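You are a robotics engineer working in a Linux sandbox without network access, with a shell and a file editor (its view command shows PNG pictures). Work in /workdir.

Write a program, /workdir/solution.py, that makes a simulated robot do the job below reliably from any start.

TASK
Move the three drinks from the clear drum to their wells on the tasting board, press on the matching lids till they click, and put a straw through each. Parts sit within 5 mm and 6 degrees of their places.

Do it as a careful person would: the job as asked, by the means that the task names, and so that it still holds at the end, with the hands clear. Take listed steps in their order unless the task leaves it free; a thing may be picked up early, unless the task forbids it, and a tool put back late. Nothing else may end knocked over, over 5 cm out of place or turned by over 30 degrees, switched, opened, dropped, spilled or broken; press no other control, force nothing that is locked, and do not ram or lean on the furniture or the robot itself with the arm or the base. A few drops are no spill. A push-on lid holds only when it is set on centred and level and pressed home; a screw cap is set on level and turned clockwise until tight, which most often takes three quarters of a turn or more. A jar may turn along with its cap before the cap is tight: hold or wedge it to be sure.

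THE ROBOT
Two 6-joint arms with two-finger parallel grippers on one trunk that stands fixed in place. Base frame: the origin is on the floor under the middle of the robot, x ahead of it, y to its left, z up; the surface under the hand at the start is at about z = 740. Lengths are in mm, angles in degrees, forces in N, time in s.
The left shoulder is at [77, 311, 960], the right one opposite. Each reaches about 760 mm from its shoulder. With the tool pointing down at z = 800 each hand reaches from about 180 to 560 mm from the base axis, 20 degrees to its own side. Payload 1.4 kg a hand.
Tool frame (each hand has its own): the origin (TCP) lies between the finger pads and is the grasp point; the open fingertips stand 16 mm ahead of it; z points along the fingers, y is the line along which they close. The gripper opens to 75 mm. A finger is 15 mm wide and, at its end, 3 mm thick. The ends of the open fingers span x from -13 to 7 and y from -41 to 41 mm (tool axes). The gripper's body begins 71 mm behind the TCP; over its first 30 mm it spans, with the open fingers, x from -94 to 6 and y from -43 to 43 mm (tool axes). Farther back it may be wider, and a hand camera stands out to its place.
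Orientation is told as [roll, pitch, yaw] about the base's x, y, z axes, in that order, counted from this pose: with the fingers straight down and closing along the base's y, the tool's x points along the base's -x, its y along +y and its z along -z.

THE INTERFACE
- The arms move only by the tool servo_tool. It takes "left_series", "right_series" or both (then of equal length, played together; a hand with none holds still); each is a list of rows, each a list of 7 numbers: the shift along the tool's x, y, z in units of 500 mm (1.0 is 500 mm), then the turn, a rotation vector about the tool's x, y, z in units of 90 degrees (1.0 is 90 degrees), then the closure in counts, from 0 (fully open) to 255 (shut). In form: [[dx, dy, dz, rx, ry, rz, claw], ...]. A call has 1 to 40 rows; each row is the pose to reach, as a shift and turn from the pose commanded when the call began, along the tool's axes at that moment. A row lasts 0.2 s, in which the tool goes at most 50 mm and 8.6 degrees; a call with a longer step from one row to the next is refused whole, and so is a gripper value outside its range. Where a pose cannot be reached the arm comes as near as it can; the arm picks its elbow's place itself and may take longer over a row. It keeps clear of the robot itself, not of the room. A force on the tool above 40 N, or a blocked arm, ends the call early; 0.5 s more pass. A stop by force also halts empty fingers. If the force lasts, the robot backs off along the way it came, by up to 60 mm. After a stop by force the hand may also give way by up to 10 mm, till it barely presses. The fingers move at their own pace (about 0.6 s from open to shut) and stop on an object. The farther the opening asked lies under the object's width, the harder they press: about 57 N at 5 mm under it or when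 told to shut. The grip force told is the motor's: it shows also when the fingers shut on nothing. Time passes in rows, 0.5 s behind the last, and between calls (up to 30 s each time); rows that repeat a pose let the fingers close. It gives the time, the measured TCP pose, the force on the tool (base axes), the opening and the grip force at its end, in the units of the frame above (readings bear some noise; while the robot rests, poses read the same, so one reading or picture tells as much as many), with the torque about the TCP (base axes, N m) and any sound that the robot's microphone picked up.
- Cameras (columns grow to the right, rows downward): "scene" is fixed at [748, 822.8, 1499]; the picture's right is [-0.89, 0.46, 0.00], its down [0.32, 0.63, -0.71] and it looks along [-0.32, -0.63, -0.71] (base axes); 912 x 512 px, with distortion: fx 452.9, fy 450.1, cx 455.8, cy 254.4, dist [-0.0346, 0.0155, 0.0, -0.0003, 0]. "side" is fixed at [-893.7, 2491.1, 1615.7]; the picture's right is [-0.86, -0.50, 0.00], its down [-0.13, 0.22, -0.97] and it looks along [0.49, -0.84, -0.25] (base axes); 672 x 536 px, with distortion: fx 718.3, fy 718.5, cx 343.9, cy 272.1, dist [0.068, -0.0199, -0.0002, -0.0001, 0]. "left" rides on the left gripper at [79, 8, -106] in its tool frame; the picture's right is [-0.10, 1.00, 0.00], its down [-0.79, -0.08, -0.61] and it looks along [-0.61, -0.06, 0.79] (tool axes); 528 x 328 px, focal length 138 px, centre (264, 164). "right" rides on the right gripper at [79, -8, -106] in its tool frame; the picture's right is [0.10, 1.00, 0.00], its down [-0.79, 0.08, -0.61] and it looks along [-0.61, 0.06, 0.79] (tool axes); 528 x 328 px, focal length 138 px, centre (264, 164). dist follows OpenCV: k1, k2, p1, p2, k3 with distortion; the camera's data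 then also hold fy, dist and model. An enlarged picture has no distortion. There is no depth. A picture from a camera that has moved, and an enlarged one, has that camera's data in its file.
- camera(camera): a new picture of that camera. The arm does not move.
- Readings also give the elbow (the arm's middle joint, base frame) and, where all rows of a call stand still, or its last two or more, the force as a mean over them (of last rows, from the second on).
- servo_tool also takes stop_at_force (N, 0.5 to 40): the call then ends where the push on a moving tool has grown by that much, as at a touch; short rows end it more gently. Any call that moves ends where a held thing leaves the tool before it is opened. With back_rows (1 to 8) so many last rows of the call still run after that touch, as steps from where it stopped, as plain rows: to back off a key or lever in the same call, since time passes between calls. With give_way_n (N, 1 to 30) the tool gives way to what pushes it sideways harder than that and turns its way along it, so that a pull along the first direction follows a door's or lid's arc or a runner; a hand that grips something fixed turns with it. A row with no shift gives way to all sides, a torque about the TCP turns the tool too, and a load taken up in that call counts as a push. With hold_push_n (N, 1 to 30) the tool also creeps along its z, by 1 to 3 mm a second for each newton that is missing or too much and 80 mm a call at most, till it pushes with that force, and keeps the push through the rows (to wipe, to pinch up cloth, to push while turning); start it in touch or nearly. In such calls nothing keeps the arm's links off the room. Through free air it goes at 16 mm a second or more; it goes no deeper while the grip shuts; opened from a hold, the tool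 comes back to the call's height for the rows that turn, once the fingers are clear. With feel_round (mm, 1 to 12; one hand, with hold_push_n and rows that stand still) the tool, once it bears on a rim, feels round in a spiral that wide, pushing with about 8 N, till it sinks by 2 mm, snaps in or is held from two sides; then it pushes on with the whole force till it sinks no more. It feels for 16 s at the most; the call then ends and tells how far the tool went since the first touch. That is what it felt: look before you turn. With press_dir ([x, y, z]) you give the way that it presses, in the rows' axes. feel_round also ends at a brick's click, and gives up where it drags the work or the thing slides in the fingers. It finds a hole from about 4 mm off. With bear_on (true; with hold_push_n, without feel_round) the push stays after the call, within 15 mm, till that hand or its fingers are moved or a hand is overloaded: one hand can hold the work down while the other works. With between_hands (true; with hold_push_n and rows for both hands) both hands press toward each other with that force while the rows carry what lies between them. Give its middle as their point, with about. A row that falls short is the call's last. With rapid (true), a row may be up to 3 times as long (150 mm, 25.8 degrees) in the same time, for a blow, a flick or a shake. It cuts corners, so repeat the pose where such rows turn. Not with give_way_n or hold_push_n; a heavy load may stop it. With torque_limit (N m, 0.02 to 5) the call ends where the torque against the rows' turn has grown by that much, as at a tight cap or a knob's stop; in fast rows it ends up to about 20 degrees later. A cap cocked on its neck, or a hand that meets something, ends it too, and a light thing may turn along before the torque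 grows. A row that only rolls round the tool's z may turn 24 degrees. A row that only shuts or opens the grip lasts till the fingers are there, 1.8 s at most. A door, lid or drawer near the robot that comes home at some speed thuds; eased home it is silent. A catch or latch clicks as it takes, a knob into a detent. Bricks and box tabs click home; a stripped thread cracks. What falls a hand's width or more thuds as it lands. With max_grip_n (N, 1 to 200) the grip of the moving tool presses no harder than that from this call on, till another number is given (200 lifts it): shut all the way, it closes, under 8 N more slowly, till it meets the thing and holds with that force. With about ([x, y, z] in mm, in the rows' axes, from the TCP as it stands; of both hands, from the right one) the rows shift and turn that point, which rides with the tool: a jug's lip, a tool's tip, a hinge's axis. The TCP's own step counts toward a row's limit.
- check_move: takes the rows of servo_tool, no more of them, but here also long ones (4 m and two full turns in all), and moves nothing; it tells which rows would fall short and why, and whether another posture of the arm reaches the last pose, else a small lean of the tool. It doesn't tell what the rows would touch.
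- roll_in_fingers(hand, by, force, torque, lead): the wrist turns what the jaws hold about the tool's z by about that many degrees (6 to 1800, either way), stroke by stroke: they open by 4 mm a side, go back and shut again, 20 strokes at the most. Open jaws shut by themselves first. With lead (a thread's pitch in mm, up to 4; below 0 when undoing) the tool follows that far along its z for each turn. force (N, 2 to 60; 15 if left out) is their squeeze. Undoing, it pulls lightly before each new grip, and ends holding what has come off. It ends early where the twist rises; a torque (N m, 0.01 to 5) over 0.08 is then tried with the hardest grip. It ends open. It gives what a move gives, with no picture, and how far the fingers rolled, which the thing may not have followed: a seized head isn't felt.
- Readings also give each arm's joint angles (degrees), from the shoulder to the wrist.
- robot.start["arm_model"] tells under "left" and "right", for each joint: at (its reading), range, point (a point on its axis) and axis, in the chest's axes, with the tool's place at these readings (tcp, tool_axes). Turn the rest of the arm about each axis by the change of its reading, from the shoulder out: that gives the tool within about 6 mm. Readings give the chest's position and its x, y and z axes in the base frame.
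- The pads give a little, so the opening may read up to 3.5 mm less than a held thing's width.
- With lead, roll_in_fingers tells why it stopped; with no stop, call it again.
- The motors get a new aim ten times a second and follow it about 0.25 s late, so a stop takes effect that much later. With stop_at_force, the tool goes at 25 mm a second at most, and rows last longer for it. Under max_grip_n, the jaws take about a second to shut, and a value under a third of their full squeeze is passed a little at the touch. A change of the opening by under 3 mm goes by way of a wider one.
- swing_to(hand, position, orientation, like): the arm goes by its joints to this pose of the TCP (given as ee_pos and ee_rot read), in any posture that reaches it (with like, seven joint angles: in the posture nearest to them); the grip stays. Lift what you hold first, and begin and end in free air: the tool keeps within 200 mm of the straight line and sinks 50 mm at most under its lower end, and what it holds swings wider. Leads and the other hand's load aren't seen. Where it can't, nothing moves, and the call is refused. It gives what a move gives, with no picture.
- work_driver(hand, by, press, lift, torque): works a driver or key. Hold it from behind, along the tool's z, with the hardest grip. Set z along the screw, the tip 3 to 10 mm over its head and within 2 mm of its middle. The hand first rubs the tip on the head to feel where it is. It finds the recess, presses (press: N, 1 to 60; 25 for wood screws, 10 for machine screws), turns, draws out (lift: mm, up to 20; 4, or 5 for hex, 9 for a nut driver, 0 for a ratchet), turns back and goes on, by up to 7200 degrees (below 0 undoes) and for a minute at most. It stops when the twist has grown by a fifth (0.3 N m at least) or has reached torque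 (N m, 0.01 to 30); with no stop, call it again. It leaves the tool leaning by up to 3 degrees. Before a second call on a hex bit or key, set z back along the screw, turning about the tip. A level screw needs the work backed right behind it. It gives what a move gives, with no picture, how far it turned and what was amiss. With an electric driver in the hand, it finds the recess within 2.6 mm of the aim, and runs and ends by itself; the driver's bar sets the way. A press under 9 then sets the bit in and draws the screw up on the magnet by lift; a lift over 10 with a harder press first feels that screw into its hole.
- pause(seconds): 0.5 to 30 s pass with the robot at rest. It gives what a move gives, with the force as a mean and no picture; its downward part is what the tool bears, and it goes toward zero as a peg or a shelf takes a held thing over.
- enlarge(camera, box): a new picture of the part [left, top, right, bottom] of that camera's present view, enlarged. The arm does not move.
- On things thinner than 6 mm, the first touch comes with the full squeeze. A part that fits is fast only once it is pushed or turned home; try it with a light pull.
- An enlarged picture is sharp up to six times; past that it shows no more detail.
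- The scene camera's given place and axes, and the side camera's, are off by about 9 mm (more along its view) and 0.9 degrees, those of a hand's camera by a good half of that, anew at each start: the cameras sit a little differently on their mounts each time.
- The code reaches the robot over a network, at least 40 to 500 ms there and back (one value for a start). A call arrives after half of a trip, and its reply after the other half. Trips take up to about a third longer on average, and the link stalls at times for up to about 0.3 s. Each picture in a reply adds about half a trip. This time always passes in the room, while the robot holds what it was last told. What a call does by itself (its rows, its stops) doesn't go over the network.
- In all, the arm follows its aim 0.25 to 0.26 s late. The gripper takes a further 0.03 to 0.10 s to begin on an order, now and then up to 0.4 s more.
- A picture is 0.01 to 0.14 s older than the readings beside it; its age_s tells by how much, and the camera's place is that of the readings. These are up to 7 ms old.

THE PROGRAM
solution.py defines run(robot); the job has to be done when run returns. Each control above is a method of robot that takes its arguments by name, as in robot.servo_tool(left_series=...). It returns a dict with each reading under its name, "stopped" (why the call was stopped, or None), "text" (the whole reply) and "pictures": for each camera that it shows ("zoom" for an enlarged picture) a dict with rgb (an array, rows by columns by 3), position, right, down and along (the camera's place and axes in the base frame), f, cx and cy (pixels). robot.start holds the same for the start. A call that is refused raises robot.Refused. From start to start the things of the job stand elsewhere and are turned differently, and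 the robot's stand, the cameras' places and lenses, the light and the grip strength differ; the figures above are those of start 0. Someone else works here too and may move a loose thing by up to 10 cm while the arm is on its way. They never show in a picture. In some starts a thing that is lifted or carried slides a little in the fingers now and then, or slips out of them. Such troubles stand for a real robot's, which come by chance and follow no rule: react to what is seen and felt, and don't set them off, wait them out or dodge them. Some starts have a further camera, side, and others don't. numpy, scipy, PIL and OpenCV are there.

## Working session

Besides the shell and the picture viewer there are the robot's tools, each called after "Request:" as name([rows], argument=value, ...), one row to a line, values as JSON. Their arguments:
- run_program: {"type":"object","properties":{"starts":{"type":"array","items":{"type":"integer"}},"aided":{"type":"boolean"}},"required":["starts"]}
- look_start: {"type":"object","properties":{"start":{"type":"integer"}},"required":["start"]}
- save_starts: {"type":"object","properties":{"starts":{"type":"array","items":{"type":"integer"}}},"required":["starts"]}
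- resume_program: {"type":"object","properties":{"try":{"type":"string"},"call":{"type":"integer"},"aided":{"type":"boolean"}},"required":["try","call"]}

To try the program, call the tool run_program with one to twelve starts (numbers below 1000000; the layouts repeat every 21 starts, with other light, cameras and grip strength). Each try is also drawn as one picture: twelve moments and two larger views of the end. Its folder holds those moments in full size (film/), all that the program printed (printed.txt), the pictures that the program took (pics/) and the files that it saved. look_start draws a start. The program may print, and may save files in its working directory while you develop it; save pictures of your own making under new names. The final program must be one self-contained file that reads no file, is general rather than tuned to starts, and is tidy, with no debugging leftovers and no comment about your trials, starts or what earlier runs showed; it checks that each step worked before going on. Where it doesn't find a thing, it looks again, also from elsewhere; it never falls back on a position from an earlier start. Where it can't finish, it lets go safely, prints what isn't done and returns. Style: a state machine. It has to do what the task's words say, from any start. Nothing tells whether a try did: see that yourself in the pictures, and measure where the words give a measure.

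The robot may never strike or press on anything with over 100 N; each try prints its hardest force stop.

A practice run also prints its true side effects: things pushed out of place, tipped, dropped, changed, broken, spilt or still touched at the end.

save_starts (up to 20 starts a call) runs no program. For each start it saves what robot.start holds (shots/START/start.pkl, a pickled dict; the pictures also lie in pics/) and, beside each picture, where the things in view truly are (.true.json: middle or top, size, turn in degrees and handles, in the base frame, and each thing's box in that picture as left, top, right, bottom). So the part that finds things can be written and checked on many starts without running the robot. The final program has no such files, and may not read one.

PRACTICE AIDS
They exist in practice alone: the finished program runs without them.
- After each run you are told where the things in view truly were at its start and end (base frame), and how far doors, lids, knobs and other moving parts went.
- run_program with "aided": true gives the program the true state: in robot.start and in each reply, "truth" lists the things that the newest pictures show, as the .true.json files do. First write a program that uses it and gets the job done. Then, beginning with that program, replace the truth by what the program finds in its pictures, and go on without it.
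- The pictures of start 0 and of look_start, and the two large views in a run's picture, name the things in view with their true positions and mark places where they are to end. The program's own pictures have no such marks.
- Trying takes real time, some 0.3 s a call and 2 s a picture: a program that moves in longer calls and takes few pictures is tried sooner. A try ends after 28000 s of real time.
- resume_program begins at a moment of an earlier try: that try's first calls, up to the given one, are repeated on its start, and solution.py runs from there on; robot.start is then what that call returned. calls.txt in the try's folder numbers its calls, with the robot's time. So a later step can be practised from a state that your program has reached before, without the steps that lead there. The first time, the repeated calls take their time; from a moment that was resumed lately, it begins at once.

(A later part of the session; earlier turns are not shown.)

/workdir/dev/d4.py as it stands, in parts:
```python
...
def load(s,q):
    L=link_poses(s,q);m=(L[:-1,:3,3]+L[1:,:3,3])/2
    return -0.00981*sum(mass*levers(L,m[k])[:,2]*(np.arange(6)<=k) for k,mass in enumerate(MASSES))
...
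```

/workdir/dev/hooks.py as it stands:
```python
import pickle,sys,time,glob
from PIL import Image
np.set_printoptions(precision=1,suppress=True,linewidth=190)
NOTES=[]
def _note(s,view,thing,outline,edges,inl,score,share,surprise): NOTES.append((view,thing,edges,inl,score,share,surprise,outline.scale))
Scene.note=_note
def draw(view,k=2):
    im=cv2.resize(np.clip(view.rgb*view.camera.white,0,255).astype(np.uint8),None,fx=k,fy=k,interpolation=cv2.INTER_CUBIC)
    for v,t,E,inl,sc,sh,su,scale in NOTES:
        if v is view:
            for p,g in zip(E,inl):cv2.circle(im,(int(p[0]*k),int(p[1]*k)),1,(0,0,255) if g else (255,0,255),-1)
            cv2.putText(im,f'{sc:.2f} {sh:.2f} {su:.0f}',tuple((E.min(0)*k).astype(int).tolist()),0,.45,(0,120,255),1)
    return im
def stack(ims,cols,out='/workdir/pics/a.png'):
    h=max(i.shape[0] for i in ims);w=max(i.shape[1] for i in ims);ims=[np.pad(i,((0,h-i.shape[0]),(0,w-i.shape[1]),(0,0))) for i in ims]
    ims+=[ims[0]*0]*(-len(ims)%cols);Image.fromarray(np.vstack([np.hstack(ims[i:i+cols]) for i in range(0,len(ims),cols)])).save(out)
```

```bash
cd /workdir && cat src/p5_plan.py; cat src/p6_job.py; cat dev/trace.py
```

```text
# ---------------------------------------------------------------- planning

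TILTS, SWINGS = np.arange(0, 73, 6.0), np.arange(-78, 79, 13.0)
# For each loose part: how wide the fingers open for it, how far over its grip the empty hand
# waits, and how far the part rises to be clear of its place.
OPENING = {"cup": 75.0, "lid": 50.0, "straw": 28.0}
HOVER = {"cup": 45.0, "lid": 30.0, "straw": 45.0}
LIFT = {"cup": 45.0, "lid": 30.0, "straw": 60.0}
ENTRY = {"cup": 45.0, "lid": 25.0, "straw": 115.0}

# What brings a pose on the way within reach: first a little more tilt, then a pull toward the shoulder.
LEANS = np.array([pose(turn=(0, -1.5 * min(k, 7), 0)) for k in range(40)])
PULLS = 4.0 * np.maximum(np.arange(40) - 7, 0)

Move = collections.namedtuple("Move", "cost arm thing target tilt pick_yaw place_yaw final")


def grip_pose(thing, place, yaw, tilt, height=0.0):
    return tool_pose(place + thing.pivot + UP * height, yaw, tilt, GRIP_POINT[thing.kind])


def rest_pose(arm):
    return tool_pose((240, 290 * arm.side, 1050), 0, 22)


def load_balls(thing, tilt):
    """Balls that fill a part, in the frame of the tool that holds it upright."""
    points, radius = {"cup": (np.vstack([circles((9, 12), (12, 35), (14, 58), (16, 78), count=6)]), 15),
                      "lid": (circles((25, 4), count=10), 8),
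                      "straw": (grid([0], [0], range(0, 130, 12)), 6)}[thing.kind]
    return np.c_[carry(inverse(grip_pose(thing, np.zeros(3), 0, tilt)), points), np.full(len(points), radius)]


class Planner:
    """Chooses the arm, the grip and the way for a move, clear of everything on and round the table."""

    def __init__(self, scene):
        self.scene = scene

    def gaps(self, arm, tools, balls, ignored=()):
        """For each obstacle, its least distance from the balls at each tool pose."""
        scene = self.scene
        centres = np.einsum("...ij,bj->...bi", tools[..., :3, :3], balls[:, :3]) + tools[..., None, :3, 3]
        radii = balls[:, 3] + 0.02 * np.linalg.norm(balls[:, :3], axis=1)
        gaps = [centres[..., 2] - TABLE, corner_gap(centres[..., 0] - 125, abs(centres[..., 2] - 940) - 70)]
        for thing in scene.known(*ignored):
            if not thing.holder and scene.gap(thing, tools[..., :3, 3]).min() < 260:
                gaps.append(scene.gap(thing, centres) - {"leaflet": 6, "drum": 3}.get(thing.kind, 0))
        if scene.block.anchor is not None:
            gaps.append((WALLS - carry(inverse(scene.where(scene.block)), centres)[..., :2]).min(-1))
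        for other in scene.arms:
            if other is not arm:
                local = carry(inverse(rest_pose(other)), centres)
                gaps.append(corner_gap(abs(local[..., 0] + 12) - 130, abs(local[..., 1]) - 75, local[..., 2] - 16))
        return (np.array(gaps) - radii).min(-1)

    def grips(self, arm, thing, place, rise, tilts=TILTS, careful=True):
        """The yaws to try for holding a thing at a place, and the cost of each at each tilt."""
        outward = place - LINKS[0] * (1, arm.side, 1)
        yaws = np.degrees(np.arctan2(outward[1], outward[0])) + (SWINGS if careful else np.zeros(1))
        tools = np.array([[grip_pose(thing, place, yaw, tilt) for yaw in yaws] for tilt in tilts])
        column = np.array([pose(UP * height) @ tools for height in np.linspace(0, rise + 8, 4)])
        room = joint_room(arm.solve(column)).min(0)
        cost = 0.025 * abs(tilts - 24)[:, None] + ((yaws - yaws.mean()) / 55) ** 2 + 2 * ramp(room, 14, 0) ** 2
        cost[room < 0] = np.inf
        able = np.isfinite(cost)
        if careful and able.any():
            ignored = [thing, self.scene.cups[thing.colour]] if thing.kind == "lid" and place[2] > TABLE + 50 else [thing]
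            gaps = self.gaps(arm, column[:, able], hand_balls(OPENING[thing.kind], arm.side), ignored).min(1)
            cost[able] += np.where(gaps.min(0) > 0, 5 * (ramp(gaps, 20, 0) ** 3).sum(0), np.inf)
        return yaws, cost

    def route(self, arm, start, goal, opening, thing=None, tilt=0.0):
        """Tool poses, one for a row, that lead up, across and down to the goal; None if there is no way."""
        balls = np.vstack([hand_balls(opening, arm.side), *([load_balls(thing, tilt)] if thing else [])])
        shift, turn = goal[:3, 3] - start[:3, 3], turn_of(inverse(start) @ goal)
        shoulder = LINKS[0] * (1, arm.side, 1)
        best = 8, None
        for height in np.arange(min(start[2, 3], goal[2, 3]), 1090, 20):
            rises = [max(height - end[2, 3], 0) for end in (start, goal)]
            up, down = ([shifted(end, UP * z) for z in np.linspace(0, rise, 1 + int(np.ceil(rise / 18)))]
                        for end, rise in zip((start, goal), rises))
            for bow in (0, 70, 140):
                count = 3 + int(max((np.linalg.norm(shift) + bow) / 26, np.linalg.norm(turn) / 4.5))
                shares = np.linspace(0, 1, count)[1:-1]
                shares -= 0.08 * np.sin(2 * np.pi * shares)
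                across = [shifted(up[-1] @ pose(turn=k * turn), k * (down[-1] - up[-1])[:3, 3]) for k in shares]
                tools = np.array(up + across + down[::-1])
                inward = (shoulder - tools[:, :3, 3]) * (1, 1, 0)
                pulls = PULLS[:, None] + np.pad(bow * np.sin(np.pi * shares), (len(up), len(down)))
                options = tools @ LEANS[:, None]
                options[..., :3, 3] += pulls[..., None] * inward / np.linalg.norm(inward, axis=1)[:, None]
                able = joint_room(arm.solve(options)) > -1
                able[0, 0] = True
                if not able.any(0).all() or not able[0, -1]:
                    continue
                tools = options[able.argmax(0), np.arange(len(tools))]
                gaps = self.gaps(arm, tools, balls, [thing]).min(0)
                away = [np.linalg.norm((tools - end)[:, :2, 3], axis=1) for end in (start, goal)]
                excused = (gaps > gaps[0] - 3 + 0.3 * away[0]) | (gaps > gaps[-1] - 3 + 0.3 * away[1])
                excused |= (gaps > 3) & (np.minimum(*away) < 1)
                least = gaps[~excused].min(initial=99)
                if least > 22:
                    return tools[1:]
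                if least > best[0]:
                    best = least, tools[1:]
        return best[1]

    def direct(self, thing, source, target, final):
        """The moves that take a thing from one place to another in one grip, the best first."""
        moves = []
        for arm in self.scene.arms:
            picks, pick_cost = self.grips(arm, thing, source, LIFT[thing.kind])
            if np.isfinite(pick_cost).any():
                places, place_cost = self.grips(arm, thing, target, ENTRY[thing.kind])
                moves += [Move(first.min() + second.min(), arm, thing, target, tilt, picks[first.argmin()],
                               places[second.argmin()], final) for tilt, first, second in zip(TILTS, pick_cost, place_cost)]
        for move in sorted(moves, key=lambda move: move.cost):
            if np.isfinite(move.cost):
                start = grip_pose(thing, source, move.pick_yaw, move.tilt, LIFT[thing.kind])
                goal = grip_pose(thing, target, move.place_yaw, move.tilt, ENTRY[thing.kind])
                if self.route(move.arm, start, goal, OPENING[thing.kind], thing, move.tilt) is not None:
                    return move
        return None

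    def free_places(self, thing):
        """Places where a thing may be set down for a while, with the room that each has round it."""
        scene = self.scene
        block = scene.where(scene.block)
        if thing.kind == "straw":
            places = carry(block, BLOCK_HOLES)
            room = np.min([scene.gap(straw, places + 20 * UP) for straw in scene.straws if straw is not thing], axis=0)
            return places[room > 20], room[room > 20] + 100
        places = carry(block, grid(np.arange(-780, 250, 25), np.arange(-140, 200, 25), [0]))
        room = np.min([scene.gap(other, places + height * UP) for other in scene.known(thing) for height in (4, 80)], axis=0)
        return places[room > 45], room[room > 45]

    def plan(self, thing, target):
        """The next move of a thing toward its target: straight there, or to a place where it can be gripped anew."""
        source = self.scene.where(thing)[:3, 3]
        best = self.direct(thing, source, target, True)
        if best and best.cost < 8:
            return best

        def ease(place):
            return np.array([self.grips(arm, thing, place, ENTRY[thing.kind], careful=False)[1] for arm in self.scene.arms])
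        ends = ease(source), ease(target)
        places, room = self.free_places(thing)
        costs = np.array([sum((end + middle).min() for end in ends) for middle in map(ease, places)]) + 4 * ramp(room, 90, 45)
        costs[np.linalg.norm(places - source, axis=1) < 30] = np.inf
        for _ in range(8):
            if not np.isfinite(costs).any():
                break
            place = places[costs.argmin()]
            costs[np.linalg.norm(places - place, axis=1) < 40] = np.inf
            first = self.direct(thing, source, place, False)
            second = first and self.direct(thing, place, target, True)
            if second and (best is None or first.cost + second.cost + 3 < best.cost):
                best = first._replace(cost=first.cost + second.cost + 3)
        return best


# ---------------------------------------------------------------- the job

WIDTH = {"cup": 57.0, "lid": 33.4, "straw": 7.0}
SQUEEZE = {"cup": 20, "lid": 40, "straw": 40}
WEIGHT = {"cup": 1.2, "lid": 0.1, "straw": 0.1}
SEAT = {"cup": 0.0, "lid": LID_SEAT, "straw": STRAW_SEAT}
# How far over its seat a part first meets what it goes into.
MOUTH = {"cup": BOARD_TOP - WELL_FLOOR, "lid": CUP_TOP - LID_SEAT, "straw": LID_SEAT + LID_TOP - STRAW_SEAT}


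class Job:
    """The state machine. Each state is a method that does one step and returns the next state."""

    def __init__(self, robot):
        self.robot, self.scene = robot, Scene(robot)
        self.planner = Planner(self.scene)
        self.placed = {}
        self.move = self.colour = None
        self.troubles = 0

    def run(self):
        state = self.survey
        while state:
            try:
                state = state()
            except Trouble as trouble:
                print(f"{state.__name__}: {trouble}")
                self.troubles += 1
                self.scene.view(self.scene.overhead, self.scene.extent([self.move.thing]) + circles((100, -50), count=4)[:, None])
                self.scene.view(self.scene.cameras[self.move.arm])
                state = None

    # ---- moves

    def travel(self, arm, goal, thing=None):
        tools = self.planner.route(arm, arm.tool(), goal, arm.opening, thing, self.move.tilt if thing else 0)
        if tools is None:
            raise Trouble(f"no clear way for the {arm.name} hand")
        arm.follow(arm.solve(tools))

    def rest(self, arm):
        if np.linalg.norm((arm.tool() - rest_pose(arm))[:3, 3]) > 40:
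            self.travel(arm, rest_pose(arm))

    def held_goal(self, height):
        """The tool pose that sets the held part upright over its target, and the part's foot in the tool."""
        move = self.move
        tool, part = move.arm.tool(), self.scene.where(move.thing)
        foot = (inverse(tool) @ part)[:3, 3]
        goal = pose(turn=np.degrees(np.cross(part[:3, 2], UP))) @ tool
        goal = pose(turn=UP * wrap(move.place_yaw - np.degrees(np.arctan2(-goal[0, 1], goal[1, 1])))) @ goal
        return shifted(goal, self.target() + UP * height - carry(goal, foot)), foot

    def seat(self, kind, colour):
        scene = self.scene
        if kind == "cup":
            return carry(scene.where(scene.board), WELLS[colour])
        under = (scene.cups if kind == "lid" else scene.lids)[colour]
        return scene.where(under)[:3, 3] + UP * (SEAT[kind] - SEAT[under.kind])

    def target(self):
        return self.seat(self.move.thing.kind, self.colour) if self.move.final else self.move.target

    def supports(self):
        scene = self.scene
        if not self.move.final:
            return [scene.block] if self.move.thing.kind == "straw" else []
        return {"cup": [scene.board], "lid": [scene.cups[self.colour]], "straw": [scene.lids[self.colour]]}[self.move.thing.kind]

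    # ---- states

    def survey(self):
        scene = self.scene
        views = [scene.view(camera, picture=self.robot.start["pictures"][camera.name]) for camera in scene.cameras.values()]
        for arm in scene.arms:
            self.travel(arm, rest_pose(arm))
            scene.calibrate(arm)
            views.append(scene.view(scene.cameras[arm]))
        views.insert(0, scene.view(scene.overhead, grid((150, 850), (-550, 650), (TABLE, 900))))
        for arm in scene.arms:
            self.travel(arm, tool_pose((370, 130 * arm.side, 1060), -8 * arm.side, 38))
            scene.calibrate(arm)
            views.append(scene.view(scene.cameras[arm]))
            self.rest(arm)
        for thing in scene.things:
            if thing.kind != "straw" and not scene.discover(thing, views):
                raise Trouble(f"the {thing.name} is not to be seen")
        for straw, hole in zip(scene.straws, BLOCK_HOLES):
            scene.put(straw, scene.where(scene.block) @ pose(hole), [3, 3, 0.3, 0.6, 0.6, 0])
        return self.choose

    def choose(self):
        scene = self.scene
        for kind in SEAT:
            colours = [colour for colour in COLOURS if (kind, colour) not in self.placed]
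            if not colours:
                continue
            options = []
            for colour in sorted(colours, key=lambda colour: -np.linalg.norm(self.seat(kind, colour))):
                things = [thing for thing in scene.known(*self.placed.values()) if thing.kind == kind and thing.colour in (None, colour)]
                options += [(move, colour) for move in (self.planner.plan(thing, self.seat(kind, colour)) for thing in things) if move]
                if any(move.cost < 8 for move, _ in options):
                    break
            if not options:
                raise Trouble(f"no way to move a {kind}")
            self.move, self.colour = min(options, key=lambda option: option[0].cost)
            return self.reach
        return self.finish

    def reach(self):
        scene, move = self.scene, self.move
        arm, thing = move.arm, move.thing
        for other in scene.arms:
            if other is not arm:
                self.rest(other)
        if abs(arm.opening - OPENING[thing.kind]) > 3:
            arm.grip(OPENING[thing.kind])
        self.travel(arm, grip_pose(thing, scene.where(thing)[:3, 3], move.pick_yaw, move.tilt, HOVER[thing.kind]))
        return self.choose if scene.review(arm) else self.grasp

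    def grasp(self):
        scene, move = self.scene, self.move
        arm, thing, point = move.arm, move.thing, GRIP_POINT[move.thing.kind]

        def goal(height):
            return grip_pose(thing, carry(scene.where(thing), thing.pivot) - thing.pivot, move.pick_yaw, move.tilt, height)
        for height in (HOVER[thing.kind] - 15, 0):
            if not scene.look(scene.cameras[arm], [thing])[thing]:
                raise Trouble(f"the {thing.name} is not under the hand")
            if height or thing.kind != "lid":
                arm.glide(goal(height + 2))
            else:
                arm.nudge(goal(4), point)
            for _ in range(4):
                scene.look(scene.cameras[arm], [thing])
                miss = carry(goal(height), point) - carry(arm.tool(), point)
                if np.linalg.norm(miss * (1, 1, 0.4 if height else 1)) < 1.4:
                    break
                arm.nudge(goal(height), point)
        arm.grip(0, SQUEEZE[thing.kind])
        if abs(arm.opening - WIDTH[thing.kind] + 1.5) > 4:
            raise Trouble(f"the fingers missed the {thing.name}")
        tool, part = arm.tool(), scene.where(thing)
        across = (carry(inverse(tool) @ part, thing.pivot))[1]
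        scene.put(thing, shifted(part, -across * tool[:3, 1]), [1.5, 1.5, 1.5, 3, 3, 0], arm)
        arm.weight = WEIGHT[thing.kind]
        arm.glide(shifted(tool, UP * LIFT[thing.kind]), free=False)
        return self.bring

    def bring(self):
        scene, move = self.scene, self.move
        arm, thing = move.arm, move.thing
        if not scene.look(scene.cameras[arm], [thing])[thing]:
            raise Trouble(f"the {thing.name} is not in the hand")
        self.travel(arm, self.held_goal(ENTRY[thing.kind])[0], thing)
        scene.belief.fade(thing, 1, [1, 1, 1, 1.5, 1.5, 0])
        return self.bring if scene.review(arm) else self.line_up

    def line_up(self):
        scene, move = self.scene, self.move
        arm, thing = move.arm, move.thing
        things = [*self.supports(), thing]
        height = 6 + (MOUTH[thing.kind] if move.final else 0)
        scene.look(scene.overhead, things)
        for _ in range(8):
            scene.look(scene.cameras[arm], things)
            goal, foot = self.held_goal(height)
            miss = carry(goal, foot) - carry(arm.tool(), foot)
            if np.linalg.norm(miss * (1, 1, 0.25)) < 1.0:
                break
            arm.nudge(goal, foot, 0.5)
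        return self.set_down

    def set_down(self):
        scene, move = self.scene, self.move
        arm, thing = move.arm, move.thing
        things = [*self.supports(), thing]
        if thing.kind != "lid" and move.final:
            arm.nudge(*self.held_goal(MOUTH[thing.kind] - 8), free=False)
            scene.look(scene.cameras[arm], things)
            arm.glide(self.held_goal(-2)[0], free=False)
            scene.look(scene.cameras[arm], things)
        goal, foot = self.held_goal(-4)
        arm.nudge(goal, foot, free=False)
        scene.look(scene.cameras[arm], things)
        arm.weight = 0
        arm.clicked = False
        for force in (6, 18, 24, 30) if thing.kind == "lid" and move.final else (3,):
            arm.press(force, foot)
            scene.look(scene.cameras[arm], things)
            if arm.clicked:
                break
        return self.let_go

    def let_go(self):
        scene, move = self.scene, self.move
        arm, thing = move.arm, move.thing
        arm.grip(OPENING[thing.kind])
        scene.put(thing, pose(self.target()), [2.5, 2.5, 2, 2, 2, 0])
        arm.glide(shifted(arm.tool(), UP * HOVER[thing.kind]))
        return self.check

    def check(self):
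        scene, move = self.scene, self.move
        arm, thing = move.arm, move.thing
        for camera in (scene.cameras[arm], scene.overhead):
            scene.look(camera, [*self.supports(), thing])
        part = scene.where(thing)
        self.note_check(thing, part[:3, 3] - self.target(), lean_of(part))  #DEV
        scene.put(thing, pose([*part[:2, 3], self.target()[2]]), [1, 1, 0.3, 0.2, 0.2, 0])
        if move.final:
            self.placed[thing.kind, self.colour] = thing
        return self.choose

    def finish(self):
        for arm in self.scene.arms:
            self.rest(arm)


def run(robot):
    Job(robot).run()


# ---- development tracing
import pickle as _pickle, time as _time, traceback as _tb
def run(robot):
    np.set_printoptions(precision=1,suppress=True,linewidth=220)
    out=open('trace.txt','w');N=[0];last={'truth':None,'t':0};notes=[];REC=[]
    def log(*a): print(*a,file=out,flush=True)
    class Rec:
        start=robot.start;Refused=robot.Refused
        def __getattr__(s,k):
            def f(**kw):
                r=getattr(robot,k)(**kw);N[0]+=1;last['t']=r.get('t',last['t'])
                if k=='enlarge': last['truth']=r.get('truth')
                q=dict(r)
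                if r.get('pictures'): q['pictures']={c:dict(p,rgb=cv2.imencode('.png',p['rgb'])[1]) for c,p in r['pictures'].items()}
                REC.append((k,kw,q))
                if k=='servo_tool':
                    extra=[l for l in r['text'].split('\n') if not l.startswith(('t:','left','right','chest','truth'))]
                    if extra: log('   TEXT',N[0],' / '.join(extra)[:400])
                return r
            return f
    job=Job(Rec());S=job.scene
    def true_of(t):
        T=last['truth'] or [];w=S.where(t)
        c=[x for x in T if x['name'].replace('taster ','').replace('tasting ','').replace('black steel ','')==t.name]
        if not c: return None
        m=carry(w,UP*{'cup':43,'lid':10,'straw':70,'board':15}[t.kind]);x=min(c,key=lambda x:np.linalg.norm(x['centre']-m))
        return f"err{m-x['centre']} tilt {lean_of(w):.1f}/{x.get('tilt')}"
    Scene.note=lambda s,v,t,o,E,inl,sc,sh,su:notes.append((t,sc,sh,su,len(E)))
    Scene.note_peak=lambda s,t,p,turn,v:log('   peak',t.name,p,turn,round(float(v),1))
    Scene.note_seen=lambda s,t,seen:log('     seen',seen)
    def chk(s,t,d,l): log('CHECK',t.name,d,round(l,1))
    Job.note_check=chk
    def wrap_(cls,name,after=None,before=None):
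        f=getattr(cls,name)
        def g(s,*a,**k):
            if before: before(s,*a,**k)
            r=f(s,*a,**k)
            if after: after(s,r,*a,**k)
            return r
        g.__name__=name;setattr(cls,name,g)
    def tracked(s,r,v,things):
        n={x[0]:x for x in notes};notes.clear();wide=len(things)>4
        log(f'  {N[0]} look {v.camera.name}:',' | '.join(f"{t.name} {r[t]}"+(' %.2f %.2f %.0f n%d'%n[t][1:] if t in n else '')+('' if wide else ' '+(true_of(t) or '')) for t in things if not wide or r[t] is False),f'({list(r.values()).count(True)} ok)' if wide else '')
    wrap_(Scene,'track',tracked,lambda *a:notes.clear())
    def rel(a):
        m=job.move
        if not m or m.arm is not a: return ''
        if m.thing.holder: return f'part-target {S.where(m.thing)[:3,3]-job.target()} lean {lean_of(S.where(m.thing)):.1f}'
        return f'grip-part {carry(a.tool(),GRIP_POINT[m.thing.kind])-carry(S.where(m.thing),m.thing.pivot)}'
    for nm in('nudge','glide','press','grip'):
        wrap_(Arm,nm,lambda a,r,*x,nm=nm,**k:log(f'  {N[0]} {nm}',x[0] if nm in('press','grip') else '',rel(a),'F',a.reply[a.name+'_wrist_force'],'w',a.opening))
    wrap_(Job,'travel',lambda j,r,a,*x,**k:log(f'  {N[0]} travel',a.name,a.tool()[:3,3],rel(a),'w',a.opening))
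    for nm in list(vars(Job))[list(vars(Job)).index('survey'):]:
        if callable(getattr(Job,nm)) and not nm.startswith(('_','note')):
            wrap_(Job,nm,None,lambda j,nm=nm:log(f"{nm.upper()} call {N[0]} t {last['t']}",f'{j.move.thing.name}->{j.colour} {j.move.arm.name} tilt {j.move.tilt} yaws {j.move.pick_yaw:.0f} {j.move.place_yaw:.0f} cost {j.move.cost:.1f} final {j.move.final}' if nm=='reach' else ''))
    import builtins
    def pr(*a,**k):
        builtins.print(*a,**k)
        if 'file' not in k: builtins.print('PRINT',*a,file=out,flush=True)
    globals()['print']=pr
    try: job.run()
    finally: _pickle.dump((robot.start,REC),open('rec.pkl','wb'))
```

```bash
cd /workdir && cat dev/ed.py dev/rp.py dev/pl1.py dev/s2.py; ls runs | tail -40; cat shots/0/pics/*scene*.true.json | head -c 3000
```

```text
def sub(f,*pairs):
    f='/workdir/src/'+f;s=open(f).read()
    for a,b in pairs:
        assert s.count(a)==1,(f,a,s.count(a));s=s.replace(a,b)
    open(f,'w').write(s)
def cut(f,a,b,new):
    f='/workdir/src/'+f;s=open(f).read();i=s.index(a);j=s.index(b,i+1) if b else len(s)
    open(f,'w').write(s[:i]+new+s[j:])
"""replay RUN call,call,... : replays a run with its own solution and draws the views of those calls"""
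import sys,pickle,os
d='/workdir/runs/'+sys.argv[1];want=[int(x) for x in sys.argv[2].split(',')]
exec(open(d+'/solution.py').read().split('# ---- development tracing')[0]+open('/workdir/dev/hooks.py').read())
st,REC=pickle.load(open(d+'/rec.pkl','rb'));N=[0];VIEWS={}
class Done(BaseException):pass
class R:
    start=st
    class Refused(Exception):pass
    def __getattr__(s,k):
        def f(**kw):
            if N[0]>=min(max(want),len(REC)):raise Done
            k0,kw0,r=REC[N[0]];N[0]+=1;assert k0==k,(N,k,k0);r=dict(r)
            if r.get('pictures'):r['pictures']={c:dict(p,rgb=cv2.imdecode(p['rgb'],1)) for c,p in r['pictures'].items()}
            return r
        return f
for c in(Scene,Job,Planner,Arm):
    for n in('note_peak','note_seen','note_check','note_any'):setattr(c,n,lambda *a:None)
_v=Scene.view
def view(s,*a,**k):
    v=_v(s,*a,**k);VIEWS[N[0]]=v;return v
Scene.view=view
job=Job(R())
try:job.run()
except Done:pass
k=float(sys.argv[3]) if len(sys.argv)>3 else 640
ims=[]
for n in want:
    im=draw(VIEWS[n],k/VIEWS[n].size[0]);cv2.putText(im,str(n),(5,20),0,.7,(255,255,0),2);ims.append(im)
stack(ims,min(len(ims),int(1400//k)))
import glob
exec(''.join(open(f).read() for f in sorted(glob.glob('/workdir/src/p[1-5]*.py')))+open('/workdir/dev/hooks.py').read())
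sys.path.insert(0,'/workdir/dev');import u,os
Scene.note_peak=Scene.note_seen=lambda *a:None
def scene_of(s):
    st=pickle.load(open(f'/workdir/shots/{s}/start.pkl','rb'))
    class R: start=st
    T=u.truth(s);Z=np.zeros(6);P=lambda t:pose([*t['centre'][:2],t['foot_top_z'][0]],[0,0,t['yaw']])
    sw=sorted([t for t in T if 'straw' in t['name']],key=lambda t:-t['centre'][1]);f=f'/workdir/dev/leaf{s}.npy'
    if not os.path.exists(f):
        S=Scene(R);V=[S.view(c,picture=st['pictures'][c.name]) for c in (S.overhead,*S.cameras.values())]
        for t in S.things[:6]:S.discover(t,V)
        np.save(f,inverse(S.where(S.block))@S.where(S.leaflet))
    S=Scene(R);B=shifted(P(sw[1]),-6*UP);S.put(S.block,B,Z);S.put(S.leaflet,B@np.load(f),Z);S.put(S.drum,B@pose((-572,-32,0),(0,0,90)),Z)
    for t,w in zip(S.straws,sw):S.put(t,P(w),Z)
    for t in T:
        for x in S.things:
            if x.parts and x.name==t['name'].replace('taster ','').replace('tasting ',''):S.put(x,P(t),Z)
    for a in S.arms:
        a.joints=joints_for(a.side,rest_pose(a));a.links=link_poses(a.side,a.joints)
    return S
if __name__=='__main__':
  for s in map(int,sys.argv[1:]):
    S=scene_of(s);P=Planner(S);out=[];t0=time.time();W={c:carry(S.where(S.board),WELLS[c]) for c in COLOURS};free=list(S.straws)
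    for kind,h in(('cup',0),('lid',LID_SEAT),('straw',STRAW_SEAT)):
        todo=sorted(COLOURS,key=lambda c:-np.linalg.norm(W[c][:2]))
        while todo:
            M=[]
            for c in todo:
                for t in(free if kind=='straw' else [(S.cups if kind=='cup' else S.lids)[c]]):
                    m=P.plan(t,W[c]+UP*h)
                    if m:M.append((m.cost,c,m))
                if M and min(x[0] for x in M)<8:break
            if not M: out.append(f'NO {kind} {todo}');break
            _,c,m=min(M,key=lambda x:x[0]);src=S.where(m.thing)[:3,3]
            r=P.route(m.arm,rest_pose(m.arm),grip_pose(m.thing,src,m.pick_yaw,m.tilt,HOVER[kind]),OPENING[kind])
            S.put(m.thing,pose(m.target),np.zeros(6))
            r2=P.route(m.arm,grip_pose(m.thing,m.target,m.place_yaw,m.tilt,HOVER[kind]),rest_pose(m.arm),OPENING[kind])
            out.append(f"{kind[0]}{c[0]}{'' if m.final else '*'} {m.arm.name[0].upper()}{m.tilt:.0f} {m.cost:.1f}"+'!'*(r is None)+'?'*(r2 is None))
            if m.final:
                todo.remove(c)
                if kind=='straw':free.remove(m.thing)
    print(s,' | '.join(out),round(time.time()-t0),flush=True)
import glob
exec(''.join(open(f).read() for f in sorted(glob.glob('/workdir/src/p[1-4]*.py')))+open('/workdir/dev/hooks.py').read())
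sys.path.insert(0,'/workdir/dev');import u
OUT=[]
Scene.note_peak=lambda s,t,p,turn,v:OUT.append(f'{v:.1f}')
Scene.note_seen=lambda s,t,seen:OUT.append(''.join({True:'+',False:'-',None:'.'}[x] for x in seen))
for s in map(int,sys.argv[1:]):
    st,LOG=pickle.load(open(f'/workdir/runs/012_start{s}/log.pkl','rb'))
    class R:
        start=st
        def __getattr__(s,k): return lambda **kw:LOG.pop(0)[2]
    S=Scene(R());V=[S.view(c,picture=st['pictures'][c.name]) for c in S.cameras.values()];cal=[]
    def go(a):
        while LOG and LOG[0][0]=='servo_tool' and a.name+'_series' in LOG[0][1]: a.read(LOG.pop(0)[2])
    for a in S.arms: go(a);V.append(S.view(S.cameras[a]));cal.append(S.calibrate(a))
    V.insert(0,S.view(S.overhead,grid((150,850),(-550,650),(740,900))))
    for a in S.arms: go(a);V.append(S.view(S.cameras[a]));cal.append(S.calibrate(a));go(a)
    print(s,cal,[S.belief.get(c)[:3] for c in S.cameras.values()]);T={t['name'].replace('taster ','').replace('tasting ',''):t for t in u.truth(s)};rep=[]
    for t in S.things[:-3]:
        OUT.clear();ok=S.discover(t,V);rep.append((t,ok,' '.join(OUT)))
    print('   ',' | '.join(f"{t.name} {o} "+('LOST' if not ok else str(S.where(t)[:3,3]-(np.r_[T[t.name]['centre'][:2],T[t.name]['foot_top_z'][0]] if t.name in T else 0))) for t,ok,o in rep))
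stack([draw(v,1.5 if v.camera.arm else .87) for v in V[:1]+V[2:]],2)
007_start14
008_start11
008_start30
008_start39
009_start2
009_start5
010_start13
010_start2
010_start4
011_start13
011_start2
012_start0
012_start1
012_start11
012_start15
012_start17
012_start3
012_start4
012_start9
013_start12
014_start0
014_start1
014_start10
014_start2
014_start4
014_start5
014_start6
014_start7
014_start8
014_start9
015_start4
015_start5
016_start2
016_start4
017_start4
018_start4
019_start2
019_start4
020_start2
020_start4
{"time_s": 0.0, "things": [{"name": "tasting board", "centre": [508.0, 176.0, 755.0], "size": [270.0, 100.0, 30.0], "yaw": -178.0, "tilt": 0, "foot_top_z": [740.0, 770.0], "box": [343, 236, 473, 316]}, {"name": "cola taster cup", "centre": [309.0, 227.0, 783.0], "size": [58.0, 60.0, 86.0], "yaw": 50.0, "tilt": 0, "foot_top_z": [740.0, 826.0], "box": [486, 228, 514, 270]}, {"name": "black steel straw", "centre": [480.0, -85.0, 816.0], "size": [7.0, 7.0, 140.0], "yaw": -90.0, "tilt": 0, "foot_top_z": [746.0, 886.0], "box": [373, 162, 380, 195]}, {"name": "orange taster cup", "centre": [521.0, 579.0, 783.0], "size": [58.0, 60.0, 86.0], "yaw": -58.0, "tilt": 0, "foot_top_z": [740.0, 826.0], "box": [482, 396, 520, 449]}, {"name": "black steel straw", "centre": [480.0, -130.0, 816.0], "size": [7.0, 7.0, 140.0], "yaw": -90.0, "tilt": 0, "foot_top_z": [746.0, 886.0], "box": [366, 153, 374, 185]}, {"name": "lime taster cup", "centre": [435.0, 405.0, 797.0], "size": [58.0, 60.0, 86.0], "yaw": 63.0, "tilt": 0, "foot_top_z": [754.0, 840.0], "box": [476, 298, 510, 346]}, {"name": "black steel straw", "centre": [480.0, -175.0, 816.0], "size": [7.0, 7.0, 140.0], "yaw": -90.0, "tilt": 0, "foot_top_z": [746.0, 886.0], "box": [361, 144, 368, 176]}, {"name": "red taster lid", "centre":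 [470.0, -240.0, 750.0], "size": [65.0, 65.0, 20.0], "yaw": -49.0, "tilt": 0, "foot_top_z": [740.0, 760.0], "box": [352, 169, 368, 183]}, {"name": "orange taster lid", "centre": [414.0, -45.0, 750.0], "size": [65.0, 65.0, 20.0], "yaw": 154.0, "tilt": 0, "foot_top_z": [740.0, 760.0], "box": [397, 201, 422, 219]}, {"name": "green taster lid", "centre": [363.0, -150.0, 750.0], "size": [65.0, 65.0, 20.0], "yaw": -88.0, "tilt": 0, "foot_top_z": [740.0, 760.0], "box": [400, 175, 423, 192]}]}
```

View /workdir/start0/pics/000_scene.png

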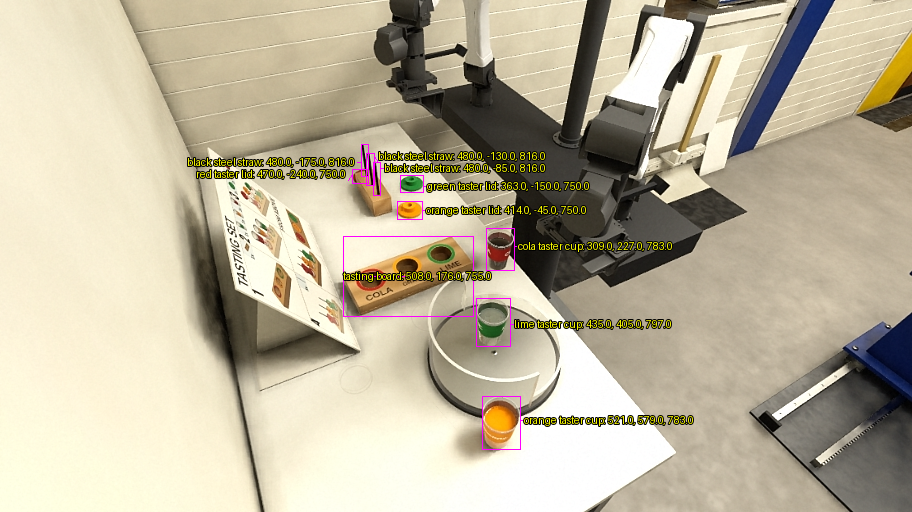

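```bash
cd /workdir && for d in runs/013_* runs/014_*; do echo == $d; awk '/^CHOOSE/{f=1} f&&/^[A-Z]/{s=$0} f&&/peak|seen/{print s " :: " $0}' $d/trace.txt | cut -c1-200 | head -5; done; sed -n 25,75p runs/014_start1/trace.txt | cut -c1-220; cat dev/hooks.py dev/x4.py
```

```text
== runs/013_start12
BRING call 256 t 384.0  ::    peak orange cup [567.3  28.1 740. ] 0 0.0
BRING call 300 t 451.9  ::    peak orange cup [519.3 247.9 740. ] 0 0.0
BRING call 347 t 518.3  ::    peak orange cup [451.3 103.9 740. ] 0 0.0
BRING call 386 t 577.2  ::    peak orange cup [447.4 103.7 740. ] 0 0.0
== runs/014_start0
== runs/014_start1
REACH call 124 t 196.6 red lid->red right tilt 48.0 yaws 34 16 cost 7.9 final False ::    peak orange cup [479.  168.2 740. ] 0 0.0
== runs/014_start10
== runs/014_start2
REACH call 152 t 233.3 green lid->green right tilt 30.0 yaws 5 56 cost 6.7 final False ::    peak green lid [ 537.9 -308.6  740. ] 0 1.2
REACH call 152 t 233.3 green lid->green right tilt 30.0 yaws 5 56 cost 6.7 final False ::      seen [True, True]
== runs/014_start4
BRING call 34 t 64.3  ::    peak orange lid [ 364.1 -226.5  740. ] 0 0.0
REACH call 93 t 147.3 lime cup->green left tilt 24.0 yaws -6 -55 cost 0.4 final True ::    peak cola cup [537.9 233.8 740. ] 0 0.1
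REACH call 93 t 147.3 lime cup->green left tilt 24.0 yaws -6 -55 cost 0.4 final True ::    peak orange cup [515.2 140.7 740. ] 0 0.2
REACH call 93 t 147.3 lime cup->green left tilt 24.0 yaws -6 -55 cost 0.4 final True ::      seen [False, None]
REACH call 93 t 147.3 lime cup->green left tilt 24.0 yaws -6 -55 cost 0.4 final True ::    peak orange cup [499.2 108.7 740. ] 0 0.0
== runs/014_start5
== runs/014_start6
REACH call 15 t 20.2 cola cup->red left tilt 30.0 yaws 10 -23 cost 0.3 final True ::    peak orange lid [ 526.  -280.4  740. ] 0 0.0
BRING call 391 t 495.9  ::    peak orange cup [366.3 -48.3 740. ] 0 0.0
== runs/014_start7
REACH call 59 t 90.0 cola cup->red left tilt 24.0 yaws 20 -25 cost 0.0 final True ::    peak lime cup [531.   96.9 740. ] 0 0.1
REACH call 100 t 143.6 orange cup->orange left tilt 18.0 yaws 87 -48 cost 1.4 final True ::    peak lime cup [534.9  96.7 740. ] 0 0.0
REACH call 100 t 143.6 orange cup->orange left tilt 18.0 yaws 87 -48 cost 1.4 final True ::    peak cola cup [529.5  48.5 740. ] 0 0.0
BRING call 324 t 445.7  ::    peak orange cup [537.8 127.6 740. ] 0 0.1
REACH call 357 t 483.6 straw->orange right tilt 30.0 yaws 19 44 cost 0.3 final True ::    peak orange cup [537.8 127.5 740. ] 0 0.1
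== runs/014_start8
REACH call 62 t 111.7 orange cup->orange left tilt 24.0 yaws 58 -20 cost 0.6 final True ::    peak lime cup [593.4  98.9 740. ] 0 0.1
REACH call 62 t 111.7 orange cup->orange left tilt 24.0 yaws 58 -20 cost 0.6 final True ::      seen [None, False]
REACH call 62 t 111.7 orange cup->orange left tilt 24.0 yaws 58 -20 cost 0.6 final True ::    peak lime cup [665.4 262.9 740. ] 0 0.0
REACH call 99 t 175.4 cola cup->red left tilt 24.0 yaws 9 -23 cost 0.0 final True ::    peak lime cup [595.9  84.6 740. ] 0 0.5
REACH call 99 t 175.4 cola cup->red left tilt 24.0 yaws 9 -23 cost 0.0 final True ::      seen [True, False]
== runs/014_start9
REACH call 149 t 252.8 red lid->red right tilt 36.0 yaws -8 40 cost 1.9 final True ::    peak red lid [ 401.3 -266.1  740. ] 0 1.9
REACH call 149 t 252.8 red lid->red right tilt 36.0 yaws -8 40 cost 1.9 final True ::      seen [True, True]
BRING call 251 t 430.6  ::    peak orange cup [565.4 136.5 740. ] 0 0.0
BRING call 343 t 582.4  ::    peak orange cup [469.  184.3 740. ] 0 0.0
BRING call 380 t 644.0  ::    peak orange cup [561.3 176.3 740. ] 0 0.0
     seen [True, True, True, True, True, None, True]
CHOOSE call 15 t 24.6 
REACH call 15 t 24.6 cola cup->red left tilt 36.0 yaws 10 -6 cost 0.9 final True
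  16 travel left [518.  490.8 869.7] grip-part [-1.3 -2.  37. ] w 75.1
  18 look left:  (2 ok)
  18 look scene:  (7 ok)
GRASP call 18 t 44.0 
  19 look left: cola cup True 0.82 0.88 1 n90 err[ 4.7 -1.7 -0. ] tilt 0.0/0 
  20 glide  grip-part [-0.1 -0.8 31.5] F [1.6, 1.1, 0.8] w 75.1
  21 look left: cola cup True 0.81 0.86 8 n90 err[ 4.8 -1.9 -0. ] tilt 0.0/0 
  22 look left: cola cup True 0.81 0.86 0 n90 err[ 4.8 -1.9 -0. ] tilt 0.0/0 
  23 glide  grip-part [-0.7 -0.3  0.6] F [0.9, 2.0, -0.1] w 75.1
  24 look left: cola cup True 0.61 0.76 1 n90 err[ 4.9 -1.9 -0. ] tilt 0.0/0 
  25 nudge  grip-part [0.2 0.6 1.2] F [-0.8, 0.0, -0.1] w 75.1
  26 look left: cola cup True 0.64 0.79 1 n90 err[ 4.8 -1.8 -0. ] tilt 0.0/0 
  27 nudge  grip-part [ 0.5 -0.1  1.3] F [-0.4, -1.3, -1.0] w 75.1
  28 look left: cola cup True 0.62 0.78 3 n90 err[ 4.8 -2.  -0. ] tilt 0.0/0 
  29 grip 0 grip-part [ 0.5 -0.2  1.4] F [1.4, 1.3, -0.2] w 55.1
  30 glide  part-target [-29.5 240.3  50. ] lean 0.1 F [1.1, 1.0, -2.2] w 55.1
BRING call 30 t 61.6 
  31 look left: cola cup True 0.71 0.72 4 n76 err[ 9.3 -2.4 -2. ] tilt 3.9/0 
  32 travel left [546.9 249.4 872.6] part-target [-2.  -1.4 42.2] lean 0.3 w 55.1
  34 look left:  (2 ok)
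  34 look scene:  (5 ok)
LINE_UP call 34 t 68.3 
  35 look scene: board True 0.89 0.83 3 n246 err[ 2.9 -3.4  0.3] tilt 0.1/0 | cola cup True 0.74 0.88 11 n41 err[ 1.6 -4.7 -0.4] tilt 3.3/4 
  36 look left: board True 0.87 0.87 2 n127 err[ 2.6 -3.4  0.2] tilt 0.1/0 | cola cup True 0.70 0.55 7 n76 err[ 2.  -3.8  0. ] tilt 3.9/4 
  37 nudge  part-target [-0.5 -1.5 25.1] lean 3.6 F [-0.6, 0.5, -0.9] w 55.1
  38 look left: board True 0.87 0.88 9 n131 err[ 2.6 -3.2  0.3] tilt 0.1/0 | cola cup True 0.67 0.56 2 n77 err[ 2.8 -3.8  0.6] tilt 3.6/4 
  39 nudge  part-target [ 1.9 -1.5 30.2] lean 2.9 F [0.4, 0.3, -1.1] w 55.1
  40 look left: board True 0.89 0.90 0 n127 err[ 2.6 -3.2  0.3] tilt 0.1/0 | cola cup False 0.68 0.54 1 n76 err[ 2.7 -3.5  0.3] tilt 2.9/3 
  41 nudge  part-target [ 1.5 -1.7 29. ] lean 3.1 F [-1.5, 0.5, -1.3] w 55.1
  42 look left: board True 0.89 0.92 5 n130 err[ 2.5 -3.4  0.2] tilt 0.1/0 | cola cup True 0.67 0.58 2 n76 err[ 2.7 -4.4 -0.1] tilt 2.8/3 
  43 nudge  part-target [ 2.3 -1.  29. ] lean 2.9 F [1.6, 0.4, -0.8] w 55.1
  44 look left: board True 0.89 0.94 4 n131 err[ 2.4 -3.6  0.2] tilt 0.1/0 | cola cup False 0.69 0.54 1 n76 err[ 2.8 -4.3 -0. ] tilt 2.8/3 
  45 nudge  part-target [ 2.   0.4 28.8] lean 2.9 F [0.6, 0.2, -1.4] w 55.1
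  46 look left: board True 0.89 0.88 4 n130 err[ 2.5 -3.4  0.2] tilt 0.1/0 | cola cup True 0.69 0.58 1 n76 err[ 3.6 -3.6 -0.4] tilt 2.7/4 
  47 nudge  part-target [ 0.1 -0.4 28. ] lean 3.1 F [-0.6, 0.7, -1.0] w 55.1
  48 look left: board True 0.89 0.92 1 n131 err[ 2.5 -3.4  0.2] tilt 0.1/0 | cola cup True 0.67 0.58 1 n76 err[ 4.  -3.9 -0.4] tilt 2.8/4 
SET_DOWN call 48 t 84.8 
  49 nudge  part-target [ 3.4 -1.  14.5] lean 3.0 F [-3.0, 0.4, -1.0] w 55.1
  50 look left: board True 0.88 0.92 2 n132 err[ 2.4 -3.5  0.2] tilt 0.2/0 | cola cup True 0.70 0.64 1 n75 err[ 3.6 -4.3 -0.6] tilt 2.7/4 
  51 glide  part-target [ 2.5  0.7 -0.3] lean 0.2 F [2.2, -1.0, -1.3] w 55.1
  52 look left: board True 0.86 0.91 3 n143 err[ 2.5 -3.4  0.2] tilt 0.2/0 | cola cup True 0.63 0.63 2 n75 err[ 4.6 -3.9 -0.8] tilt 0.5/0 
  53 nudge  part-target [ 2.6 -0.  -1.2] lean 0.5 F [-0.8, -0.7, 0.1] w 55.1
  54 look left: board True 0.86 0.91 1 n144 err[ 2.4 -3.4  0.2] tilt 0.2/0 | cola cup True 0.64 0.63 0 n75 err[ 4.8 -3.9 -1. ] tilt 0.7/0 
  55 press 3 part-target [ 2.4 -0.7 -1.1] lean 0.6 F [0.0, 0.1, 0.4] w 55.1
  56 look left: board True 0.86 0.90 7 n144 err[ 2.2 -3.7  0.2] tilt 0.2/0 | cola cup True 0.64 0.61 0 n75 err[ 4.6 -4.3 -1. ] tilt 0.8/0 
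LET_GO call 56 t 96.2 
  57 grip 75.0 part-target [ 3.1  0.2 -1. ] lean 0.8 F [-0.4, 0.3, -0.1] w 75.1
  58 glide  grip-part [-0.6  0.9 45.3] F [0.2, 0.7, -0.1] w 75.1
import pickle,sys,time,glob
from PIL import Image
np.set_printoptions(precision=1,suppress=True,linewidth=190)
NOTES=[]
def _note(s,view,thing,outline,edges,inl,score,share,surprise): NOTES.append((view,thing,edges,inl,score,share,surprise,outline.scale))
Scene.note=_note
def draw(view,k=2):
    im=cv2.resize(np.clip(view.rgb*view.camera.white,0,255).astype(np.uint8),None,fx=k,fy=k,interpolation=cv2.INTER_CUBIC)
    for v,t,E,inl,sc,sh,su,scale in NOTES:
        if v is view:
            for p,g in zip(E,inl):cv2.circle(im,(int(p[0]*k),int(p[1]*k)),1,(0,0,255) if g else (255,0,255),-1)
            cv2.putText(im,f'{sc:.2f} {sh:.2f} {su:.0f}',tuple((E.min(0)*k).astype(int).tolist()),0,.45,(0,120,255),1)
    return im
def stack(ims,cols,out='/workdir/pics/a.png'):
    h=max(i.shape[0] for i in ims);w=max(i.shape[1] for i in ims);ims=[np.pad(i,((0,h-i.shape[0]),(0,w-i.shape[1]),(0,0))) for i in ims]
    ims+=[ims[0]*0]*(-len(ims)%cols);Image.fromarray(np.vstack([np.hstack(ims[i:i+cols]) for i in range(0,len(ims),cols)])).save(out)

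import pickle
def run(robot):
    B=Belief();L=[];rng=np.random.default_rng(1);N=[0];arms=[Arm(robot,n,B) for n in SIDES];TAPS=[]
    _s=Arm.send
    def send(s,*a,**k): N[0]+=1;_s(s,*a,**k)
    Arm.send=send;_t=Arm.tap
    def tap(s,step):
        q=s.joints;x=np.where(step<0,*s.extra_tap);_t(s,step);TAPS.append((s.name,q,step,s.joints-q,x,s.resting(q)[1]))
    Arm.tap=tap
    def go(a,T):
        q=a.solve(T);n=int(np.ceil(abs(q-a.joints).max()/4));q0=a.joints
        a.follow([q0+(q-q0)*k/n for k in range(1,n+1)])
    park=lambda a:go(a,tool_pose((240,290*a.side,1050),0,22))
    for a in arms: park(a)
    for a in arms:
        for r,az,t in((300,-20,5),(400,-40,24),(470,-35,24),(560,-55,36),(620,-65,48)):
            az*=a.side;p=np.array([60+r*np.cos(np.radians(az)),300*a.side+r*np.sin(np.radians(az)),925.]);pt=(0,0,20)
            if r>500:go(arms[a.side>0],tool_pose((200,-400*a.side,1100),0,22))
            for k in range(3):
                T=tool_pose(p+rng.uniform(-8,8,3),az+rng.uniform(-25,25),t,pt);go(a,shifted(T,UP*60));a.glide(shifted(T,UP*28))
                e=lambda:carry(a.tool(),pt)-carry(T,pt);e0=e()-UP*28;n=N[0];a.poise(T,pt,10);e1=e()@a.landing(pt);n=N[0]-n;q=a.joints
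                a.lower(pt,e1[2]);L.append((a.name,r,e0,n,e1,e()@a.landing(pt),turn_of(a.tool()@inverse(T)),a.joints-q))
        park(a)
    pickle.dump((L,TAPS),open('log.pkl','wb'))
```

```bash
cd /workdir && grep -n -E "^(LINE_UP|REACH)" runs/014_start6/trace.txt | tail -6; grep -n -E "^(LINE_UP|REACH)" runs/014_start1/trace.txt | tail -6;  grep -n -E "^(LINE_UP|REACH)" runs/014_start9/trace.txt | tail -6; cat > dev/pic.py <<'E'
"""pic.py RUN:call,call RUN:call ... : raw pictures of calls"""
import sys,pickle,cv2,numpy as np
from PIL import Image
ims=[];W=680;G=1
for a in sys.argv[1:]:
    if a[0]=='w':W=int(a[1:]);continue
    if a[0]=='g':G=float(a[1:]);continue
    r,c=a.split(':');st,REC=pickle.load(open(f'/workdir/runs/{r}/rec.pkl','rb'))
    for n in c.split(','):
        im=cv2.imdecode(REC[int(n)-1][2]['pictures']['zoom']['rgb'],1);im=(255*(im/255)**G).astype(np.uint8);im=cv2.resize(im,None,fx=W/im.shape[1],fy=W/im.shape[1],interpolation=cv2.INTER_CUBIC);cv2.putText(im,r[4:]+':'+n,(5,20),0,.6,(255,255,0),2);ims.append(im)
cols=min(len(ims),1400//W);h=max(i.shape[0] for i in ims);ims=[np.pad(i,((0,h-i.shape[0]),(0,W-i.shape[1]),(0,0))) for i in ims];ims+=[ims[0]*0]*(-len(ims)%cols)
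Image.fromarray(np.vstack([np.hstack(ims[i:i+cols]) for i in range(0,len(ims),cols)])).save('/workdir/pics/a.png')
E
```

```text
341:REACH call 271 t 349.9 straw->red left tilt 48.0 yaws -43 -24 cost 1.2 final True
374:LINE_UP call 301 t 390.7 
402:REACH call 323 t 413.8 straw->orange right tilt 36.0 yaws 9 39 cost 0.6 final True
434:LINE_UP call 352 t 452.5 
464:REACH call 376 t 477.4 straw->green right tilt 24.0 yaws 15 41 cost 0.0 final True
487:LINE_UP call 395 t 500.7 
350:REACH call 271 t 419.6 straw->red left tilt 30.0 yaws -39 -6 cost 0.4 final True
373:LINE_UP call 291 t 451.1 
401:REACH call 313 t 480.4 straw->orange left tilt 36.0 yaws -43 -10 cost 0.6 final True
428:LINE_UP call 337 t 517.5 
463:REACH call 366 t 555.6 straw->green left tilt 42.0 yaws -46 -16 cost 0.9 final True
492:LINE_UP call 392 t 595.5 
347:REACH call 273 t 465.3 straw->red left tilt 42.0 yaws -47 -27 cost 0.9 final True
380:LINE_UP call 303 t 514.5 
404:REACH call 321 t 542.2 straw->orange right tilt 42.0 yaws 10 48 cost 0.9 final True
434:LINE_UP call 347 t 589.7 
458:REACH call 365 t 616.9 straw->green right tilt 42.0 yaws 16 83 cost 1.2 final True
481:LINE_UP call 384 t 651.0 
```

```bash
cd /workdir && python3 dev/pic.py g0.6 014_start6:303,302 014_start1:293 014_start9:305 && python3 - <<'E'
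import pickle,cv2,numpy as np
for r,n in(('014_start6',303),('014_start1',293),('014_start9',305)):
    st,REC=pickle.load(open(f'/workdir/runs/{r}/rec.pkl','rb'));print(cv2.imdecode(REC[n-1][2]['pictures']['zoom']['rgb'],1).shape, REC[n-1][1])
E
```

```text
(328, 528, 3) {'camera': 'left', 'box': [101.0, 0.0, 408.0, 190.0]}
(328, 528, 3) {'camera': 'left', 'box': [117.0, 7.0, 395.0, 179.0]}
(328, 528, 3) {'camera': 'left', 'box': [94.0, 0.0, 401.0, 190.0]}
```

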